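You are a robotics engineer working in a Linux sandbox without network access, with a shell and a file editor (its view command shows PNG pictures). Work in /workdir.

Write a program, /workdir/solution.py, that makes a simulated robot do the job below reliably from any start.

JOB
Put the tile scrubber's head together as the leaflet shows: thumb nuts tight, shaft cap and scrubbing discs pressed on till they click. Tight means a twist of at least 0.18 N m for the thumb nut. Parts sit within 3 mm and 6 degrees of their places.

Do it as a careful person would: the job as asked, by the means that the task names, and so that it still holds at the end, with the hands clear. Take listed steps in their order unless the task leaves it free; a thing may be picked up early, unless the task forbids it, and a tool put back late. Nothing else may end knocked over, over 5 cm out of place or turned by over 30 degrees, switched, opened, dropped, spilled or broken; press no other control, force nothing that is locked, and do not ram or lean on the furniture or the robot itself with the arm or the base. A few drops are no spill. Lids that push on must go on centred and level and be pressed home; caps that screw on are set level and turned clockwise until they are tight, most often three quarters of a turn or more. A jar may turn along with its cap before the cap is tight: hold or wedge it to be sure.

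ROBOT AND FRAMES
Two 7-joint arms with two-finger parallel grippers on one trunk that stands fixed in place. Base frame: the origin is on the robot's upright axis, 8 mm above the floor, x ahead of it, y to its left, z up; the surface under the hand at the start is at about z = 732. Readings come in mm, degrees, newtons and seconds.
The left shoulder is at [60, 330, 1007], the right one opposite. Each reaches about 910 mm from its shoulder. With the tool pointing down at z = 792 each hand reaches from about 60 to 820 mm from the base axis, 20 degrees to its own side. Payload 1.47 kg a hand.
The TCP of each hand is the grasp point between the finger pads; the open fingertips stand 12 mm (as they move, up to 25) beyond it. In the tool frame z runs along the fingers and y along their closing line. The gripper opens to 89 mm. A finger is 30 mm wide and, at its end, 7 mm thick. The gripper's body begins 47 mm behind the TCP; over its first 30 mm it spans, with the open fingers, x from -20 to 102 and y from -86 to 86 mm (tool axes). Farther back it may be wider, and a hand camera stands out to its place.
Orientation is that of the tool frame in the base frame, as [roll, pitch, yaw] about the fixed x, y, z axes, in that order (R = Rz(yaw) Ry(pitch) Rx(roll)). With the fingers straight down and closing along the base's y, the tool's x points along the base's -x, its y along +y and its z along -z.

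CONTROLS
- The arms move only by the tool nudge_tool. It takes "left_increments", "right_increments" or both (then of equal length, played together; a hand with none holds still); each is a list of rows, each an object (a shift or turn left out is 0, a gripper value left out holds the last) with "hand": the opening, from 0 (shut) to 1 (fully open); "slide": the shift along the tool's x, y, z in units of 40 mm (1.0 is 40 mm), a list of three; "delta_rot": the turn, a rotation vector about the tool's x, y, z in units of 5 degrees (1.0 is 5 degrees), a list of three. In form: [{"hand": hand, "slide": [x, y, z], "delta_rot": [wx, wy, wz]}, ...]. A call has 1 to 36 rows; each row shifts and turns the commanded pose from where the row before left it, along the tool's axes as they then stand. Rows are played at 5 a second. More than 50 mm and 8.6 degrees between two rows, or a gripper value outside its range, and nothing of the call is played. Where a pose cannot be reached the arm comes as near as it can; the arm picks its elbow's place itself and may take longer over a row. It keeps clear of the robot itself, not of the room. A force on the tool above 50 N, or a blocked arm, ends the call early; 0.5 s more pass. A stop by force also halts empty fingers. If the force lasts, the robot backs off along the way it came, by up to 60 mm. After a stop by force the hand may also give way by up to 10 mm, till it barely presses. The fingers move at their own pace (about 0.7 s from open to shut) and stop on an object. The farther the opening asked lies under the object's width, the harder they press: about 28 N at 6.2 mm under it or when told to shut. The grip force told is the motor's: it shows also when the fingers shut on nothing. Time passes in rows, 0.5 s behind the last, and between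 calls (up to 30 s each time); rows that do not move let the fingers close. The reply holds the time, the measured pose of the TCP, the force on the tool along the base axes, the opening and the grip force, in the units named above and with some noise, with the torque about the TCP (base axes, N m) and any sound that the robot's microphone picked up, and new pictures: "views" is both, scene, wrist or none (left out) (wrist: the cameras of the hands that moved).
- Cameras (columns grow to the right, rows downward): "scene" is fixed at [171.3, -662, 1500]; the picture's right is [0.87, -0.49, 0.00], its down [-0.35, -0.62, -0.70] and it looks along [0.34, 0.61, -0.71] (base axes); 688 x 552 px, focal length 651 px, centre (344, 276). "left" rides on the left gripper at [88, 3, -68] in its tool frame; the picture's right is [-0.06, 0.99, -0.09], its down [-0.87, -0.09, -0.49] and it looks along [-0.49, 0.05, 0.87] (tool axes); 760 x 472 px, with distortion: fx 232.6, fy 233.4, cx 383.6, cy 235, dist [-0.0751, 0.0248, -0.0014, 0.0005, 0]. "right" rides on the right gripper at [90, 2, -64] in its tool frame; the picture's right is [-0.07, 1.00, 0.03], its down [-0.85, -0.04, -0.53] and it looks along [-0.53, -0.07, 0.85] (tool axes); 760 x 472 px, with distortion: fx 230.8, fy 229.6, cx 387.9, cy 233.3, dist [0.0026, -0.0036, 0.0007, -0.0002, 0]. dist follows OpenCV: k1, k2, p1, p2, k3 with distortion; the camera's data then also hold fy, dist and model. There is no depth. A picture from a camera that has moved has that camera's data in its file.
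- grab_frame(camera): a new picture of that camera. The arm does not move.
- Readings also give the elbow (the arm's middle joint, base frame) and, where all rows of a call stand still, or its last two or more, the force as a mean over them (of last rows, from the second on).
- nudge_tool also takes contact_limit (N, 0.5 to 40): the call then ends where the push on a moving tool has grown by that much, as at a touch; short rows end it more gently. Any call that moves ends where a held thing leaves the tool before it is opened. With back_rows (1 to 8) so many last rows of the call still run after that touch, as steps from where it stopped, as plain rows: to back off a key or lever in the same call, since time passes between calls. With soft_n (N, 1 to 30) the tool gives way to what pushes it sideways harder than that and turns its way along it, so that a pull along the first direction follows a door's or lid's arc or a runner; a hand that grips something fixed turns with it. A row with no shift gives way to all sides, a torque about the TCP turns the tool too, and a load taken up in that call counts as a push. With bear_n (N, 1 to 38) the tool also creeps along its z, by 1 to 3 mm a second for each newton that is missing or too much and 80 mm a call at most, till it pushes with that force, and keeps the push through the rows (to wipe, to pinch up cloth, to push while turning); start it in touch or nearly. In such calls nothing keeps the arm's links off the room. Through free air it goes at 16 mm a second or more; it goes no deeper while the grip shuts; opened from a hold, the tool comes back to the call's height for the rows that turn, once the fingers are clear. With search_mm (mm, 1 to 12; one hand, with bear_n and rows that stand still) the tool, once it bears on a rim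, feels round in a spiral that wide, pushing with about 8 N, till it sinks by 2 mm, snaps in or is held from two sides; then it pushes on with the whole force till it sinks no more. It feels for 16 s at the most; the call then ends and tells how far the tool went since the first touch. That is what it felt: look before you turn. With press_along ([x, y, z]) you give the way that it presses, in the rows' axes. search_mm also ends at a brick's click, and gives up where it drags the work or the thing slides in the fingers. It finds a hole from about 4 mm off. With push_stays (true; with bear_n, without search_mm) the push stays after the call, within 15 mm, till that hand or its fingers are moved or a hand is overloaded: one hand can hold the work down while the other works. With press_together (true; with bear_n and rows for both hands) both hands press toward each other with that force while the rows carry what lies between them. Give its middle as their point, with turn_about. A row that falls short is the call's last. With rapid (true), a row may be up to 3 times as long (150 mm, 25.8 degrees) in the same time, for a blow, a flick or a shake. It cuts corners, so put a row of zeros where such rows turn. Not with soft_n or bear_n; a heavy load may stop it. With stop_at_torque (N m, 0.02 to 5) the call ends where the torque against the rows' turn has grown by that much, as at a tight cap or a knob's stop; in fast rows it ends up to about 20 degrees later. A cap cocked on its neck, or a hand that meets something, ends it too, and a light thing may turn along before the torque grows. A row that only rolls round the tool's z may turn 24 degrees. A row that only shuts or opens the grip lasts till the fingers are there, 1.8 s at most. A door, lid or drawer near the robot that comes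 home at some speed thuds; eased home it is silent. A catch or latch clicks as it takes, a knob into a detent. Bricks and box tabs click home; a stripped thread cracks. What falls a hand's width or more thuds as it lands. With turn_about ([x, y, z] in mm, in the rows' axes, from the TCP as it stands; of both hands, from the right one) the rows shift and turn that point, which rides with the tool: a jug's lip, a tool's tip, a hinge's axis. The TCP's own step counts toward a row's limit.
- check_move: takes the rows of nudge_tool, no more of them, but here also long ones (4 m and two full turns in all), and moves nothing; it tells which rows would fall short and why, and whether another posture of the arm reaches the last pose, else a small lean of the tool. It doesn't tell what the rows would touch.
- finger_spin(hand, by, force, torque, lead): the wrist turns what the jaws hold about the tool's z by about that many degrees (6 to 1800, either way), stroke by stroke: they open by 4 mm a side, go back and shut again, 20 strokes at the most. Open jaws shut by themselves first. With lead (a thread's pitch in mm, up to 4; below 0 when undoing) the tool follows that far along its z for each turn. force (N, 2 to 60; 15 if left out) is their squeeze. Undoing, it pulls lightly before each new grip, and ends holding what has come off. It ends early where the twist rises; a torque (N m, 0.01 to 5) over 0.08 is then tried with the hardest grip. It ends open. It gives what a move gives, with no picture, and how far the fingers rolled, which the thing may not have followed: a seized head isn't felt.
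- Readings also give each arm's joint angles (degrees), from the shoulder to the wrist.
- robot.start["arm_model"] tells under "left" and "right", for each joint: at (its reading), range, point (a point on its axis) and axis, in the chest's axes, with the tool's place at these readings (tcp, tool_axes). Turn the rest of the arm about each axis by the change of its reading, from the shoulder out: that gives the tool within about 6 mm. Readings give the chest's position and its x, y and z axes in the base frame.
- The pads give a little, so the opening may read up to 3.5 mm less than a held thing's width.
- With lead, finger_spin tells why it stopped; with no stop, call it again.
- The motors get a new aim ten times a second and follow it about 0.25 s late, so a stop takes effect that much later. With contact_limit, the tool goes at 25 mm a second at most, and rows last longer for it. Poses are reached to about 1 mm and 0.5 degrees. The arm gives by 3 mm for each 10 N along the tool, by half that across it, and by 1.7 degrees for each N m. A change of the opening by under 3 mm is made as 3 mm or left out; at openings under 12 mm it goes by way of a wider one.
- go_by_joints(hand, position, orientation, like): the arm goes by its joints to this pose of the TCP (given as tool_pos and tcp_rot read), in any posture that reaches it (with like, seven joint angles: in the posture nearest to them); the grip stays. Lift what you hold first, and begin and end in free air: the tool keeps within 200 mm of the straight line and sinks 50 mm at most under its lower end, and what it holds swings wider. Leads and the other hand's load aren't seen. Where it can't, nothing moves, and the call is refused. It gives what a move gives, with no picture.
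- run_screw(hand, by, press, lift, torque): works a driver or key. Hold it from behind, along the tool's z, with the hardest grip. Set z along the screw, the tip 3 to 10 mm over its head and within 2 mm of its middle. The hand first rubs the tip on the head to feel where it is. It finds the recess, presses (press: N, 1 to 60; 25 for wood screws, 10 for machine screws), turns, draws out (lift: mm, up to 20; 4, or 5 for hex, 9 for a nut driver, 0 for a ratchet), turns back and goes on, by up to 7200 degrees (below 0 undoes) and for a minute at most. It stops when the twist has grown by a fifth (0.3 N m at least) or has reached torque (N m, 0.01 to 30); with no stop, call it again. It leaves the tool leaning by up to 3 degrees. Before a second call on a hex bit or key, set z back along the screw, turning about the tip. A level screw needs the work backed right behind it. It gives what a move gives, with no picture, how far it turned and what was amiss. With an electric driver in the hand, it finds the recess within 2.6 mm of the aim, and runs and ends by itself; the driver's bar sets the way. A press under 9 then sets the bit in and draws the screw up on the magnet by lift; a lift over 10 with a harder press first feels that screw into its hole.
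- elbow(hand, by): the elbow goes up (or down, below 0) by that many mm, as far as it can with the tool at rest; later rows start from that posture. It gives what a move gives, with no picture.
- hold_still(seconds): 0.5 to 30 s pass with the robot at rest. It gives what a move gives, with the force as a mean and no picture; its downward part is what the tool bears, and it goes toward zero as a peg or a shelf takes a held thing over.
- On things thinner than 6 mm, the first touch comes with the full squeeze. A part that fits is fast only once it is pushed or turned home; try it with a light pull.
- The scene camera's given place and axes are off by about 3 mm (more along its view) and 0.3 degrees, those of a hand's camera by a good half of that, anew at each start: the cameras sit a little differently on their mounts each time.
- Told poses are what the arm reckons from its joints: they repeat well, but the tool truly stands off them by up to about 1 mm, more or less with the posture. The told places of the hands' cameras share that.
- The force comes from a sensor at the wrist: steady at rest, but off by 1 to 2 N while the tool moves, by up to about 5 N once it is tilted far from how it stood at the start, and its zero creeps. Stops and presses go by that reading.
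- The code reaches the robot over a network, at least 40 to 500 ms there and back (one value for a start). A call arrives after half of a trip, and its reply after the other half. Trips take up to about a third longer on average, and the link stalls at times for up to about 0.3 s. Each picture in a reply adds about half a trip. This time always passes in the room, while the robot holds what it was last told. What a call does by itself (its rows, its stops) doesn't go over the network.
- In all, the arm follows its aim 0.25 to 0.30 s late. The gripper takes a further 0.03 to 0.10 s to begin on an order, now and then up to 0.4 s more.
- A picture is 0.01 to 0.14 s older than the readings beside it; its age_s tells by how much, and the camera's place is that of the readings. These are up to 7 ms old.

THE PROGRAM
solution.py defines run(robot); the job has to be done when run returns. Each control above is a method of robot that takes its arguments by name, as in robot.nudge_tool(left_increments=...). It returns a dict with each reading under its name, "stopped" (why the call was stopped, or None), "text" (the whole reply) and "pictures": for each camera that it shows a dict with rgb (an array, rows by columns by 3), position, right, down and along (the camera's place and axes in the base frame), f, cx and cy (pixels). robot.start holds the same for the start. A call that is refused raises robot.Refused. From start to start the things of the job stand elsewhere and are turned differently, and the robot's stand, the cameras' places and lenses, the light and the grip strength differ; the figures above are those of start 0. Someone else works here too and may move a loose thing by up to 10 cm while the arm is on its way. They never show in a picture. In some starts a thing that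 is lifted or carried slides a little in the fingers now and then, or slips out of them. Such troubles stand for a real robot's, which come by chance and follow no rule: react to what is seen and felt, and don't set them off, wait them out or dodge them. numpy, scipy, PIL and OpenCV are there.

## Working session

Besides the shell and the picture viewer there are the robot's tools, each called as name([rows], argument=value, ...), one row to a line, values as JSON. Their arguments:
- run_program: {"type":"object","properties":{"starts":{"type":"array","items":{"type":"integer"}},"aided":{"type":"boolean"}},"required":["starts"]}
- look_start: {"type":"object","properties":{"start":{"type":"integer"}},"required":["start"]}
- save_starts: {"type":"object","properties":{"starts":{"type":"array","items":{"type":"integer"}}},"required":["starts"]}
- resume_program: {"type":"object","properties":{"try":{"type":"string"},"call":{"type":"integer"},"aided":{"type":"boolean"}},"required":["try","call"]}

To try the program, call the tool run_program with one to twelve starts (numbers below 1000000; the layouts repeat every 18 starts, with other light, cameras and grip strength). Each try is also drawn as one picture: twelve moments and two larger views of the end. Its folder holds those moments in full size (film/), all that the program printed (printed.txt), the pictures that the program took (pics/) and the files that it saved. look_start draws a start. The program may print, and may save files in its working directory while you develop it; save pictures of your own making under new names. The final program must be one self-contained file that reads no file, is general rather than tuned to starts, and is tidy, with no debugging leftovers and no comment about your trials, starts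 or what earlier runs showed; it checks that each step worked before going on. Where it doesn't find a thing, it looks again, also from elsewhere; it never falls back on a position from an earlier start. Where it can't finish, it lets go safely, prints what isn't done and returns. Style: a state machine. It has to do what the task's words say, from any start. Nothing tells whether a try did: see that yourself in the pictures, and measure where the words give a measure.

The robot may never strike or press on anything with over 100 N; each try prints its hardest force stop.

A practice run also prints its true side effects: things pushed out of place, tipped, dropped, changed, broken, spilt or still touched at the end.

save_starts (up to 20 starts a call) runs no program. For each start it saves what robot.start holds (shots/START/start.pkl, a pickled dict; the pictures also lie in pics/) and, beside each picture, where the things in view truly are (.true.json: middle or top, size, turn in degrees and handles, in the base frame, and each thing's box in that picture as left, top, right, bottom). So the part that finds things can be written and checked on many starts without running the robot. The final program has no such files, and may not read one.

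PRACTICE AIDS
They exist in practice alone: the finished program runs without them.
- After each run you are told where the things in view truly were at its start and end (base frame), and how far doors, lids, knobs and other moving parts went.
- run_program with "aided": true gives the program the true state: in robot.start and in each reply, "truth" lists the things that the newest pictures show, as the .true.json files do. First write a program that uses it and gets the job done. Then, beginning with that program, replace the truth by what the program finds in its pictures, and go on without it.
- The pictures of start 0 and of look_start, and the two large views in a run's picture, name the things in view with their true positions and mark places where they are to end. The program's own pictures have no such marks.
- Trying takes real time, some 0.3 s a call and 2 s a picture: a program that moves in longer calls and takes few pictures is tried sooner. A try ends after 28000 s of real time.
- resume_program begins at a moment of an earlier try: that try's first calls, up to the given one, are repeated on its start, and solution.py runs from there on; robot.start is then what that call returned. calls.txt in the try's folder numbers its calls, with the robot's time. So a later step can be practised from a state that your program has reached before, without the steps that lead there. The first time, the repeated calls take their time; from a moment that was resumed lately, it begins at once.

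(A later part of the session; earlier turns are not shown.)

run_program(starts=[1,5,6,8,9,12,13,14,15,16,17,26], aided=true)

```text
start 1: the program ran to its end; ended at 142 s after 113 calls; force stops 0; side effects: none; picture: runs/010_start1/film.png
truly, at the start (base frame, mm): brass pinion middle [343.0, 329.0, 768.0], turned -149.0 degrees; gear cover middle [585.0, -322.0, 769.0], turned -56.0 degrees; bronze bush middle [564.0, -133.0, 768.0], turned 29.0 degrees; nylon gear middle [463.0, 250.0, 774.0], turned -151.0 degrees; bronze bush middle [368.0, 164.0, 768.0], turned -134.0 degrees; nylon gear middle [310.0, 73.0, 771.0], turned 165.0 degrees; bronze bush middle [482.0, 184.0, 768.0], turned -49.0 degrees; nylon gear middle [403.0, -270.0, 774.0], turned 85.0 degrees; shaft cap middle [551.0, 270.0, 763.0], turned 169.0 degrees; thumb nut middle [568.0, 299.0, 765.0], turned 115.0 degrees; scrubbing disc middle [476.0, 332.0, 773.0], turned 64.0 degrees; thumb nut middle [495.0, 128.0, 765.0], turned 120.0 degrees; scrubbing disc middle [355.0, -80.0, 773.0], turned 31.0 degrees; thumb nut middle [365.0, 211.0, 765.0], turned 0.0 degrees; scrubbing disc middle [362.0, -169.0, 773.0], turned -34.0 degrees; scrubber housing middle [531.0, -30.0, 793.0], turned -86.0 degrees
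truly, at the end (base frame, mm): brass pinion middle [343.0, 329.0, 768.0], turned -149.0 degrees; gear cover middle [585.0, -322.0, 769.0], turned -56.0 degrees; bronze bush middle [564.0, -133.0, 768.0], turned 29.0 degrees; nylon gear middle [463.0, 250.0, 774.0], turned -151.0 degrees; bronze bush middle [367.0, 164.0, 768.0], turned -134.0 degrees; nylon gear middle [309.0, 73.0, 771.0], turned 165.0 degrees; bronze bush middle [482.0, 184.0, 768.0], turned -49.0 degrees; nylon gear middle [403.0, -270.0, 774.0], turned 85.0 degrees; shaft cap middle [551.0, 270.0, 763.0], turned 169.0 degrees; thumb nut middle [568.0, 299.0, 765.0], turned 115.0 degrees; scrubbing disc middle [476.0, 332.0, 773.0], turned 64.0 degrees; thumb nut middle [495.0, 128.0, 765.0], turned 120.0 degrees; scrubbing disc middle [355.0, -80.0, 773.0], turned 31.0 degrees; thumb nut middle [365.0, 211.0, 765.0], turned 0.0 degrees; scrubbing disc middle [362.0, -169.0, 773.0], turned -34.0 degrees

start 5: the program ran to its end; ended at 172 s after 117 calls; force stops 0; side effects: none; picture: runs/010_start5/film.png
truly, at the start (base frame, mm): brass pinion middle [398.0, 50.0, 772.0], turned -62.0 degrees; gear cover middle [603.0, -247.0, 773.0], turned -167.0 degrees; bronze bush middle [421.0, -99.0, 772.0], turned -98.0 degrees; nylon gear middle [491.0, -342.0, 778.0], turned -89.0 degrees; bronze bush middle [647.0, 181.0, 772.0], turned -28.0 degrees; nylon gear middle [426.0, 390.0, 778.0], turned 89.0 degrees; bronze bush middle [681.0, 339.0, 765.0], turned -145.0 degrees; nylon gear middle [388.0, -17.0, 778.0], turned -178.0 degrees; shaft cap middle [575.0, 224.0, 767.0], turned 37.0 degrees; thumb nut middle [471.0, 233.0, 769.0], turned 109.0 degrees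; scrubbing disc middle [641.0, 289.0, 777.0], turned 156.0 degrees; thumb nut middle [344.0, 221.0, 762.0], turned 51.0 degrees; scrubbing disc middle [608.0, -73.0, 777.0], turned -26.0 degrees; thumb nut middle [615.0, 342.0, 769.0], turned 1.0 degrees; scrubbing disc middle [515.0, 404.0, 777.0], turned 36.0 degrees; scrubber housing middle [568.0, 41.0, 797.0], turned -86.0 degrees
truly, at the end (base frame, mm): brass pinion middle [398.0, 50.0, 772.0], turned -62.0 degrees; gear cover middle [603.0, -247.0, 773.0], turned -167.0 degrees; bronze bush middle [421.0, -99.0, 772.0], turned -98.0 degrees; nylon gear middle [491.0, -342.0, 778.0], turned -89.0 degrees; bronze bush middle [647.0, 181.0, 772.0], turned -28.0 degrees; nylon gear middle [426.0, 390.0, 778.0], turned 89.0 degrees; bronze bush middle [681.0, 339.0, 765.0], turned -145.0 degrees; nylon gear middle [388.0, -17.0, 778.0], turned -178.0 degrees; shaft cap middle [575.0, 224.0, 767.0], turned 37.0 degrees; thumb nut middle [471.0, 233.0, 769.0], turned 109.0 degrees; scrubbing disc middle [641.0, 289.0, 777.0], turned 156.0 degrees; thumb nut middle [344.0, 221.0, 762.0], turned 51.0 degrees; scrubbing disc middle [608.0, -73.0, 777.0], turned -26.0 degrees; thumb nut middle [615.0, 342.0, 769.0], turned 1.0 degrees; scrubbing disc middle [515.0, 404.0, 777.0], turned 36.0 degrees

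start 6: the program ran to its end; ended at 185 s after 107 calls; force stops 0; side effects: none; picture: runs/010_start6/film.png
truly, at the start (base frame, mm): brass pinion middle [439.0, 105.0, 756.0], turned -148.0 degrees; gear cover middle [564.0, -203.0, 756.0], turned -55.0 degrees; bronze bush middle [514.0, 205.0, 756.0], turned 25.0 degrees; nylon gear middle [622.0, 111.0, 762.0], turned 64.0 degrees; bronze bush middle [552.0, 224.0, 756.0], turned 110.0 degrees; nylon gear middle [442.0, 246.0, 762.0], turned -47.0 degrees; bronze bush middle [392.0, 87.0, 756.0], turned -162.0 degrees; nylon gear middle [372.0, -276.0, 762.0], turned 127.0 degrees; shaft cap middle [396.0, -66.0, 751.0], turned -5.0 degrees; thumb nut middle [486.0, 346.0, 753.0], turned -63.0 degrees; scrubbing disc middle [390.0, -143.0, 760.0], turned 165.0 degrees; thumb nut middle [421.0, 13.0, 753.0], turned 173.0 degrees; scrubbing disc middle [620.0, 336.0, 760.0], turned 134.0 degrees; thumb nut middle [415.0, 320.0, 753.0], turned 127.0 degrees; scrubbing disc middle [443.0, -393.0, 756.0], turned -23.0 degrees; scrubber housing middle [580.0, 4.0, 780.0], turned -93.0 degrees
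truly, at the end (base frame, mm): brass pinion middle [439.0, 105.0, 756.0], turned -148.0 degrees; gear cover middle [564.0, -203.0, 756.0], turned -55.0 degrees; bronze bush middle [514.0, 205.0, 756.0], turned 25.0 degrees; nylon gear middle [622.0, 111.0, 762.0], turned 64.0 degrees; bronze bush middle [552.0, 224.0, 756.0], turned 110.0 degrees; nylon gear middle [442.0, 246.0, 762.0], turned -47.0 degrees; bronze bush middle [392.0, 87.0, 756.0], turned -162.0 degrees; nylon gear middle [372.0, -276.0, 762.0], turned 127.0 degrees; shaft cap middle [396.0, -66.0, 751.0], turned -5.0 degrees; thumb nut middle [486.0, 346.0, 753.0], turned -63.0 degrees; scrubbing disc middle [446.0, -81.0, 760.0], turned 164.0 degrees; thumb nut middle [421.0, 13.0, 753.0], turned 173.0 degrees; scrubbing disc middle [620.0, 336.0, 760.0], turned 134.0 degrees; thumb nut middle [415.0, 320.0, 753.0], turned 127.0 degrees; scrubbing disc middle [443.0, -392.0, 756.0], turned -23.0 degrees

start 8: the program ran to its end; ended at 145 s after 103 calls; force stops 0; side effects: none; picture: runs/010_start8/film.png
truly, at the start (base frame, mm): brass pinion middle [462.0, 203.0, 760.0], turned 157.0 degrees; gear cover middle [649.0, -257.0, 761.0], turned 83.0 degrees; bronze bush middle [719.0, 168.0, 760.0], turned 99.0 degrees; nylon gear middle [464.0, -315.0, 766.0], turned 173.0 degrees; bronze bush middle [543.0, 259.0, 760.0], turned -100.0 degrees; nylon gear middle [567.0, -98.0, 766.0], turned 64.0 degrees; bronze bush middle [512.0, 134.0, 760.0], turned 158.0 degrees; nylon gear middle [681.0, -101.0, 766.0], turned 130.0 degrees; shaft cap middle [416.0, -132.0, 745.0], turned -31.0 degrees; thumb nut middle [764.0, 273.0, 750.0], turned 75.0 degrees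; scrubbing disc middle [622.0, 271.0, 765.0], turned 35.0 degrees; thumb nut middle [577.0, 138.0, 757.0], turned 74.0 degrees; scrubbing disc middle [558.0, 413.0, 765.0], turned -30.0 degrees; thumb nut middle [437.0, 394.0, 757.0], turned 36.0 degrees; scrubbing disc middle [494.0, 11.0, 765.0], turned -95.0 degrees; scrubber housing middle [648.0, 38.0, 785.0], turned -87.0 degrees
truly, at the end (base frame, mm): brass pinion middle [462.0, 203.0, 760.0], turned 157.0 degrees; gear cover middle [649.0, -257.0, 761.0], turned 83.0 degrees; bronze bush middle [719.0, 168.0, 760.0], turned 99.0 degrees; nylon gear middle [464.0, -315.0, 766.0], turned 173.0 degrees; bronze bush middle [543.0, 259.0, 760.0], turned -100.0 degrees; nylon gear middle [567.0, -98.0, 766.0], turned 64.0 degrees; bronze bush middle [512.0, 134.0, 760.0], turned 158.0 degrees; nylon gear middle [681.0, -101.0, 766.0], turned 130.0 degrees; shaft cap middle [416.0, -132.0, 745.0], turned -31.0 degrees; thumb nut middle [764.0, 273.0, 750.0], turned 75.0 degrees; scrubbing disc middle [622.0, 271.0, 765.0], turned 35.0 degrees; thumb nut middle [577.0, 138.0, 757.0], turned 74.0 degrees; scrubbing disc middle [558.0, 413.0, 765.0], turned -30.0 degrees; thumb nut middle [437.0, 394.0, 757.0], turned 36.0 degrees; scrubbing disc middle [494.0, 11.0, 765.0], turned -95.0 degrees

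start 9: the program ran to its end; ended at 161 s after 130 calls; force stops 0; side effects: none; picture: runs/010_start9/film.png
truly, at the start (base frame, mm): brass pinion middle [599.0, 80.0, 767.0], turned 30.0 degrees; gear cover middle [518.0, -300.0, 767.0], turned 71.0 degrees; bronze bush middle [420.0, 268.0, 767.0], turned 134.0 degrees; nylon gear middle [299.0, -42.0, 770.0], turned -32.0 degrees; bronze bush middle [306.0, 160.0, 767.0], turned 30.0 degrees; nylon gear middle [603.0, 209.0, 773.0], turned 65.0 degrees; bronze bush middle [485.0, 162.0, 767.0], turned -110.0 degrees; nylon gear middle [347.0, -258.0, 773.0], turned -96.0 degrees; shaft cap middle [296.0, 26.0, 750.0], turned -102.0 degrees; thumb nut middle [344.0, 306.0, 764.0], turned -152.0 degrees; scrubbing disc middle [299.0, -137.0, 767.0], turned -133.0 degrees; thumb nut middle [403.0, 98.0, 764.0], turned -35.0 degrees; scrubbing disc middle [430.0, 320.0, 771.0], turned -138.0 degrees; thumb nut middle [302.0, 217.0, 764.0], turned -61.0 degrees; scrubbing disc middle [348.0, -395.0, 771.0], turned -30.0 degrees; scrubber housing middle [510.0, -49.0, 791.0], turned -87.0 degrees
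truly, at the end (base frame, mm): brass pinion middle [599.0, 80.0, 767.0], turned 30.0 degrees; gear cover middle [518.0, -300.0, 767.0], turned 71.0 degrees; bronze bush middle [420.0, 268.0, 767.0], turned 134.0 degrees; nylon gear middle [299.0, -42.0, 770.0], turned -32.0 degrees; bronze bush middle [306.0, 160.0, 767.0], turned 30.0 degrees; nylon gear middle [603.0, 209.0, 773.0], turned 65.0 degrees; bronze bush middle [485.0, 162.0, 767.0], turned -110.0 degrees; nylon gear middle [347.0, -258.0, 773.0], turned -96.0 degrees; shaft cap middle [296.0, 26.0, 750.0], turned -102.0 degrees; thumb nut middle [344.0, 306.0, 764.0], turned -152.0 degrees; scrubbing disc middle [299.0, -137.0, 767.0], turned -133.0 degrees; thumb nut middle [403.0, 98.0, 764.0], turned -35.0 degrees; scrubbing disc middle [430.0, 320.0, 771.0], turned -138.0 degrees; thumb nut middle [302.0, 217.0, 764.0], turned -61.0 degrees; scrubbing disc middle [348.0, -395.0, 771.0], turned -30.0 degrees; scrubber housing middle [509.0, -49.0, 791.0], turned -87.0 degrees

start 12: the program ran to its end; ended at 148 s after 112 calls; force stops 0; side effects: none; picture: runs/010_start12/film.png
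truly, at the start (base frame, mm): brass pinion middle [604.0, 138.0, 766.0], turned 41.0 degrees; gear cover middle [512.0, -318.0, 766.0], turned 145.0 degrees; bronze bush middle [373.0, 47.0, 766.0], turned -105.0 degrees; nylon gear middle [509.0, 81.0, 772.0], turned 42.0 degrees; bronze bush middle [346.0, 97.0, 766.0], turned -163.0 degrees; nylon gear middle [613.0, 229.0, 772.0], turned 80.0 degrees; bronze bush middle [455.0, 242.0, 766.0], turned 25.0 degrees; nylon gear middle [340.0, -286.0, 772.0], turned -36.0 degrees; shaft cap middle [354.0, -166.0, 761.0], turned -20.0 degrees; thumb nut middle [333.0, 267.0, 754.0], turned -156.0 degrees; scrubbing disc middle [363.0, -434.0, 770.0], turned -82.0 degrees; thumb nut middle [328.0, -24.0, 763.0], turned -2.0 degrees; scrubbing disc middle [329.0, -100.0, 770.0], turned -51.0 degrees; thumb nut middle [509.0, 266.0, 763.0], turned 35.0 degrees; scrubbing disc middle [517.0, 150.0, 770.0], turned 115.0 degrees; scrubber housing middle [519.0, -92.0, 790.0], turned -94.0 degrees
truly, at the end (base frame, mm): brass pinion middle [604.0, 138.0, 766.0], turned 41.0 degrees; gear cover middle [512.0, -318.0, 766.0], turned 145.0 degrees; bronze bush middle [373.0, 47.0, 766.0], turned -105.0 degrees; nylon gear middle [509.0, 81.0, 772.0], turned 42.0 degrees; bronze bush middle [346.0, 97.0, 766.0], turned -163.0 degrees; nylon gear middle [613.0, 229.0, 772.0], turned 80.0 degrees; bronze bush middle [455.0, 242.0, 766.0], turned 25.0 degrees; nylon gear middle [340.0, -286.0, 772.0], turned -36.0 degrees; shaft cap middle [354.0, -166.0, 761.0], turned -20.0 degrees; thumb nut middle [333.0, 267.0, 754.0], turned -157.0 degrees; scrubbing disc middle [363.0, -434.0, 770.0], turned -82.0 degrees; thumb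 nut middle [328.0, -24.0, 763.0], turned -2.0 degrees; scrubbing disc middle [329.0, -100.0, 770.0], turned -51.0 degrees; thumb nut middle [509.0, 266.0, 763.0], turned 35.0 degrees; scrubbing disc middle [517.0, 150.0, 770.0], turned 115.0 degrees; scrubber housing middle [519.0, -92.0, 790.0], turned -94.0 degrees

start 13: the program ran to its end; ended at 154 s after 117 calls; force stops 0; side effects: none; picture: runs/010_start13/film.png
truly, at the start (base frame, mm): brass pinion middle [442.0, 375.0, 754.0], turned 152.0 degrees; gear cover middle [647.0, -156.0, 754.0], turned 106.0 degrees; bronze bush middle [575.0, 394.0, 754.0], turned 73.0 degrees; nylon gear middle [584.0, 298.0, 760.0], turned 146.0 degrees; bronze bush middle [662.0, 400.0, 754.0], turned 50.0 degrees; nylon gear middle [528.0, 247.0, 760.0], turned -62.0 degrees; bronze bush middle [728.0, 264.0, 754.0], turned 118.0 degrees; nylon gear middle [701.0, 464.0, 760.0], turned 154.0 degrees; shaft cap middle [635.0, 470.0, 749.0], turned 87.0 degrees; thumb nut middle [593.0, 473.0, 751.0], turned -129.0 degrees; scrubbing disc middle [430.0, -1.0, 754.0], turned -39.0 degrees; thumb nut middle [505.0, 421.0, 751.0], turned 166.0 degrees; scrubbing disc middle [439.0, 110.0, 758.0], turned -48.0 degrees; thumb nut middle [415.0, 233.0, 741.0], turned 72.0 degrees; scrubbing disc middle [484.0, -257.0, 758.0], turned -72.0 degrees; scrubber housing middle [638.0, 107.0, 778.0], turned -86.0 degrees
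truly, at the end (base frame, mm): brass pinion middle [442.0, 375.0, 754.0], turned 152.0 degrees; gear cover middle [647.0, -156.0, 754.0], turned 106.0 degrees; bronze bush middle [575.0, 394.0, 754.0], turned 73.0 degrees; nylon gear middle [584.0, 298.0, 760.0], turned 146.0 degrees; bronze bush middle [662.0, 400.0, 754.0], turned 50.0 degrees; nylon gear middle [528.0, 247.0, 760.0], turned -62.0 degrees; bronze bush middle [728.0, 264.0, 754.0], turned 118.0 degrees; nylon gear middle [701.0, 464.0, 760.0], turned 154.0 degrees; shaft cap middle [635.0, 470.0, 749.0], turned 87.0 degrees; thumb nut middle [593.0, 473.0, 751.0], turned -129.0 degrees; scrubbing disc middle [429.0, -1.0, 754.0], turned -39.0 degrees; thumb nut middle [505.0, 421.0, 751.0], turned 166.0 degrees; scrubbing disc middle [439.0, 110.0, 758.0], turned -48.0 degrees; thumb nut middle [415.0, 233.0, 741.0], turned 72.0 degrees; scrubbing disc middle [484.0, -257.0, 758.0], turned -72.0 degrees

start 14: the program crashed; ended at 200 s after 114 calls; force stops 1, the hardest at 50 N; side effects: scrubber case is still touched; picture: runs/010_start14/film.png
truly, at the start (base frame, mm): brass pinion middle [303.0, 62.0, 771.0], turned -178.0 degrees; gear cover middle [450.0, -168.0, 772.0], turned 161.0 degrees; bronze bush middle [475.0, 287.0, 771.0], turned -73.0 degrees; nylon gear middle [265.0, -260.0, 777.0], turned -156.0 degrees; bronze bush middle [353.0, 475.0, 757.0], turned -26.0 degrees; nylon gear middle [473.0, 430.0, 777.0], turned -57.0 degrees; bronze bush middle [424.0, 184.0, 771.0], turned -95.0 degrees; nylon gear middle [601.0, 321.0, 773.0], turned 13.0 degrees; shaft cap middle [358.0, -108.0, 766.0], turned -18.0 degrees; thumb nut middle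 [278.0, 431.0, 768.0], turned 157.0 degrees; scrubbing disc middle [290.0, -8.0, 776.0], turned -67.0 degrees; thumb nut middle [370.0, 242.0, 768.0], turned 114.0 degrees; scrubbing disc middle [265.0, -125.0, 776.0], turned 98.0 degrees; thumb nut middle [386.0, 437.0, 768.0], turned -27.0 degrees; scrubbing disc middle [301.0, 262.0, 776.0], turned -145.0 degrees; scrubber housing middle [460.0, 58.0, 796.0], turned -91.0 degrees
truly, at the end (base frame, mm): brass pinion middle [303.0, 62.0, 771.0], turned -178.0 degrees; gear cover middle [450.0, -168.0, 772.0], turned 161.0 degrees; bronze bush middle [475.0, 287.0, 771.0], turned -73.0 degrees; nylon gear middle [265.0, -260.0, 777.0], turned -156.0 degrees; bronze bush middle [353.0, 475.0, 757.0], turned -26.0 degrees; nylon gear middle [483.0, 430.0, 777.0], turned -57.0 degrees; bronze bush middle [424.0, 184.0, 771.0], turned -95.0 degrees; nylon gear middle [601.0, 320.0, 773.0], turned 13.0 degrees; shaft cap middle [358.0, -108.0, 766.0], turned -18.0 degrees; thumb nut middle [278.0, 431.0, 768.0], turned 157.0 degrees; scrubbing disc middle [290.0, -8.0, 776.0], turned -67.0 degrees; thumb nut middle [370.0, 242.0, 768.0], turned 114.0 degrees; scrubbing disc middle [265.0, -125.0, 776.0], turned 98.0 degrees; thumb nut middle [386.0, 437.0, 768.0], turned -27.0 degrees; scrubbing disc middle [301.0, 262.0, 776.0], turned -145.0 degrees; scrubber housing middle [459.0, 57.0, 796.0], turned -91.0 degrees
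Traceback (most recent call last):
  File "solution.py", line 571, in run
    travel(a,tool_pose(H.place([-75,0,100])+np.array([0,28*a.side,0]),hd),14);a.go(a.aim.shifted(-UP*17));a.shift(-UP*8,contact_limit=2,stride=1);note('touch',a.name,a.pose.p[2]-24.7-54-H.p[2])
                                                                              ~~~~^^^^^^^^^^^^^^^^^^^^^^^
  File "solution.py", line 468, in go
    raise Trouble(f"the {self.name} arm was stopped: {self.stopped}")
<run_path>.Trouble: the left arm was stopped: stopped in row 1 (left hand): the force on the tool passed its limit at 50 N (the readings are from after the stop); the commanded pose is now the measured one

start 15: the program ran to its end; ended at 169 s after 101 calls; force stops 0; side effects: none; picture: runs/010_start15/film.png
truly, at the start (base frame, mm): brass pinion middle [315.0, -24.0, 771.0], turned 65.0 degrees; gear cover middle [514.0, -320.0, 772.0], turned -11.0 degrees; bronze bush middle [385.0, 288.0, 771.0], turned 87.0 degrees; nylon gear middle [454.0, 135.0, 777.0], turned 20.0 degrees; bronze bush middle [306.0, 257.0, 771.0], turned 77.0 degrees; nylon gear middle [349.0, -137.0, 777.0], turned -172.0 degrees; bronze bush middle [581.0, 298.0, 771.0], turned -93.0 degrees; nylon gear middle [483.0, 330.0, 777.0], turned -56.0 degrees; shaft cap middle [574.0, 99.0, 766.0], turned -105.0 degrees; thumb nut middle [286.0, 38.0, 760.0], turned -130.0 degrees; scrubbing disc middle [333.0, -307.0, 776.0], turned 8.0 degrees; thumb nut middle [472.0, 189.0, 768.0], turned -128.0 degrees; scrubbing disc middle [562.0, 183.0, 776.0], turned 82.0 degrees; thumb nut middle [314.0, 115.0, 768.0], turned -58.0 degrees; scrubbing disc middle [299.0, -392.0, 776.0],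 turned -32.0 degrees; scrubber housing middle [495.0, -37.0, 796.0], turned -92.0 degrees
truly, at the end (base frame, mm): brass pinion middle [315.0, -24.0, 771.0], turned 65.0 degrees; gear cover middle [514.0, -320.0, 772.0], turned -11.0 degrees; bronze bush middle [385.0, 288.0, 771.0], turned 87.0 degrees; nylon gear middle [454.0, 135.0, 777.0], turned 20.0 degrees; bronze bush middle [306.0, 257.0, 771.0], turned 77.0 degrees; nylon gear middle [349.0, -137.0, 777.0], turned -172.0 degrees; bronze bush middle [581.0, 298.0, 771.0], turned -93.0 degrees; nylon gear middle [483.0, 330.0, 777.0], turned -56.0 degrees; shaft cap middle [574.0, 99.0, 766.0], turned -105.0 degrees; thumb nut middle [286.0, 38.0, 760.0], turned -130.0 degrees; scrubbing disc middle [333.0, -307.0, 776.0], turned 8.0 degrees; thumb nut middle [472.0, 189.0, 768.0], turned -128.0 degrees; scrubbing disc middle [562.0, 183.0, 776.0], turned 82.0 degrees; thumb nut middle [314.0, 115.0, 768.0], turned -58.0 degrees; scrubbing disc middle [299.0, -392.0, 776.0], turned -32.0 degrees; scrubber housing middle [495.0, -37.0, 796.0], turned -92.0 degrees

start 16: the program ran to its end; ended at 187 s after 113 calls; force stops 0; side effects: none; picture: runs/010_start16/film.png
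truly, at the start (base frame, mm): brass pinion middle [467.0, 129.0, 759.0], turned -43.0 degrees; gear cover middle [590.0, -395.0, 760.0], turned 44.0 degrees; bronze bush middle [413.0, 61.0, 752.0], turned 84.0 degrees; nylon gear middle [458.0, -394.0, 765.0], turned 168.0 degrees; bronze bush middle [471.0, 28.0, 759.0], turned -179.0 degrees; nylon gear middle [701.0, 1.0, 765.0], turned 147.0 degrees; bronze bush middle [504.0, 7.0, 759.0], turned 45.0 degrees; nylon gear middle [599.0, 171.0, 765.0], turned 126.0 degrees; shaft cap middle [408.0, -27.0, 742.0], turned -150.0 degrees; thumb nut middle [433.0, -227.0, 756.0], turned -138.0 degrees; scrubbing disc middle [456.0, -280.0, 764.0], turned 62.0 degrees; thumb nut middle [718.0, 124.0, 756.0], turned -108.0 degrees; scrubbing disc middle [593.0, -37.0, 764.0], turned -156.0 degrees; thumb nut middle [502.0, 203.0, 756.0], turned -83.0 degrees; scrubbing disc middle [348.0, -542.0, 760.0], turned -92.0 degrees; scrubber housing middle [603.0, -187.0, 784.0], turned -96.0 degrees
truly, at the end (base frame, mm): brass pinion middle [467.0, 129.0, 759.0], turned -43.0 degrees; gear cover middle [590.0, -395.0, 760.0], turned 44.0 degrees; bronze bush middle [413.0, 61.0, 752.0], turned 84.0 degrees; nylon gear middle [458.0, -394.0, 765.0], turned 168.0 degrees; bronze bush middle [513.0, 101.0, 759.0], turned -179.0 degrees; nylon gear middle [701.0, 1.0, 765.0], turned 147.0 degrees; bronze bush middle [504.0, 7.0, 759.0], turned 45.0 degrees; nylon gear middle [599.0, 171.0, 765.0], turned 126.0 degrees; shaft cap middle [408.0, -27.0, 742.0], turned -150.0 degrees; thumb nut middle [433.0, -227.0, 756.0], turned -138.0 degrees; scrubbing disc middle [456.0, -280.0, 764.0], turned 62.0 degrees; thumb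 nut middle [718.0, 124.0, 756.0], turned -108.0 degrees; scrubbing disc middle [593.0, -37.0, 764.0], turned -156.0 degrees; thumb nut middle [502.0, 203.0, 756.0], turned -83.0 degrees; scrubbing disc middle [348.0, -542.0, 760.0], turned -92.0 degrees; scrubber housing middle [603.0, -187.0, 784.0], turned -96.0 degrees

start 17: the program ran to its end; ended at 199 s after 115 calls; force stops 0; side effects: none; picture: runs/010_start17/film.png
truly, at the start (base frame, mm): brass pinion middle [607.0, 41.0, 762.0], turned 27.0 degrees; gear cover middle [527.0, -409.0, 762.0], turned -47.0 degrees; bronze bush middle [478.0, 54.0, 762.0], turned 174.0 degrees; nylon gear middle [486.0, -5.0, 768.0], turned 103.0 degrees; bronze bush middle [489.0, 138.0, 762.0], turned -177.0 degrees; nylon gear middle [309.0, -383.0, 768.0], turned -145.0 degrees; bronze bush middle [343.0, 88.0, 762.0], turned 55.0 degrees; nylon gear middle [380.0, 211.0, 768.0], turned 26.0 degrees; shaft cap middle [313.0, -104.0, 757.0], turned 154.0 degrees; thumb nut middle [289.0, 169.0, 751.0], turned -150.0 degrees; scrubbing disc middle [318.0, -157.0, 766.0], turned 126.0 degrees; thumb nut middle [338.0, 37.0, 759.0], turned -118.0 degrees; scrubbing disc middle [519.0, 234.0, 766.0], turned 91.0 degrees; thumb nut middle [441.0, 268.0, 751.0], turned 3.0 degrees; scrubbing disc middle [296.0, -521.0, 766.0], turned -47.0 degrees; scrubber housing middle [491.0, -137.0, 786.0], turned -92.0 degrees
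truly, at the end (base frame, mm): brass pinion middle [607.0, 41.0, 762.0], turned 27.0 degrees; gear cover middle [527.0, -409.0, 762.0], turned -47.0 degrees; bronze bush middle [478.0, 54.0, 762.0], turned 174.0 degrees; nylon gear middle [486.0, -5.0, 768.0], turned 103.0 degrees; bronze bush middle [489.0, 138.0, 762.0], turned -177.0 degrees; nylon gear middle [309.0, -383.0, 768.0], turned -145.0 degrees; bronze bush middle [343.0, 88.0, 762.0], turned 55.0 degrees; nylon gear middle [380.0, 211.0, 768.0], turned 26.0 degrees; shaft cap middle [313.0, -104.0, 757.0], turned 154.0 degrees; thumb nut middle [289.0, 169.0, 751.0], turned -150.0 degrees; scrubbing disc middle [318.0, -157.0, 766.0], turned 126.0 degrees; thumb nut middle [338.0, 37.0, 759.0], turned -118.0 degrees; scrubbing disc middle [519.0, 234.0, 766.0], turned 91.0 degrees; thumb nut middle [441.0, 268.0, 751.0], turned 3.0 degrees; scrubbing disc middle [296.0, -521.0, 766.0], turned -47.0 degrees; scrubber housing middle [491.0, -137.0, 786.0], turned -92.0 degrees

start 26: the program ran to its end; ended at 146 s after 103 calls; force stops 0; side effects: none; picture: runs/010_start26/film.png
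truly, at the start (base frame, mm): brass pinion middle [462.0, 203.0, 760.0], turned 157.0 degrees; gear cover middle [649.0, -257.0, 761.0], turned 83.0 degrees; bronze bush middle [719.0, 168.0, 760.0], turned 99.0 degrees; nylon gear middle [464.0, -315.0, 766.0], turned 173.0 degrees; bronze bush middle [543.0, 259.0, 760.0], turned -100.0 degrees; nylon gear middle [567.0, -98.0, 766.0], turned 64.0 degrees; bronze bush middle [512.0, 134.0, 760.0], turned 158.0 degrees; nylon gear middle [681.0, -101.0, 766.0], turned 130.0 degrees; shaft cap middle [416.0, -132.0, 745.0], turned -31.0 degrees; thumb nut middle [764.0, 273.0, 750.0], turned 75.0 degrees; scrubbing disc middle [622.0, 271.0, 765.0], turned 35.0 degrees; thumb nut middle [577.0, 138.0, 757.0], turned 74.0 degrees; scrubbing disc middle [558.0, 413.0, 765.0], turned -30.0 degrees; thumb nut middle [437.0, 394.0, 757.0], turned 36.0 degrees; scrubbing disc middle [494.0, 11.0, 765.0], turned -95.0 degrees; scrubber housing middle [648.0, 38.0, 785.0], turned -87.0 degrees
truly, at the end (base frame, mm): brass pinion middle [462.0, 203.0, 760.0], turned 157.0 degrees; gear cover middle [649.0, -257.0, 761.0], turned 83.0 degrees; bronze bush middle [719.0, 168.0, 760.0], turned 99.0 degrees; nylon gear middle [464.0, -315.0, 766.0], turned 173.0 degrees; bronze bush middle [543.0, 259.0, 760.0], turned -100.0 degrees; nylon gear middle [567.0, -98.0, 766.0], turned 64.0 degrees; bronze bush middle [512.0, 134.0, 760.0], turned 158.0 degrees; nylon gear middle [681.0, -101.0, 766.0], turned 130.0 degrees; shaft cap middle [416.0, -132.0, 745.0], turned -31.0 degrees; thumb nut middle [764.0, 273.0, 750.0], turned 75.0 degrees; scrubbing disc middle [622.0, 271.0, 765.0], turned 35.0 degrees; thumb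 nut middle [577.0, 138.0, 757.0], turned 74.0 degrees; scrubbing disc middle [558.0, 413.0, 765.0], turned -30.0 degrees; thumb nut middle [437.0, 394.0, 757.0], turned 36.0 degrees; scrubbing disc middle [494.0, 11.0, 765.0], turned -95.0 degrees
```

```bash
cd /workdir && ls && ls runs | tail -30 && wc -l src/*.py dev/*.py && nproc && free -g
```

```text
dev
l.png
m.png
pics
runs
shots
solution.py
src
start0
summ.py
002_start0
005_start0
006_start0
007_start0
008_start0
008_start18
009_start0
009_start4
010_start1
010_start12
010_start13
010_start14
010_start15
010_start16
010_start17
010_start26
010_start5
010_start6
010_start8
010_start9
   98 src/a_head.py
   95 src/b_shapes.py
   97 src/c_view.py
   54 src/d_fit.py
   26 src/e_find.py
  122 src/f_arm.py
   59 dev/base.py
   73 dev/exp1.py
   51 dev/exp2.py
   30 dev/lib.py
   18 dev/m1.py
   42 dev/m2.py
   49 dev/meas.py
   11 dev/mont.py
   29 dev/spy.py
   23 dev/viz.py
  877 total
2
               total        used        free      shared  buff/cache   available
Mem:               3           0           3           0           0           3
Swap:              0           0           0
```

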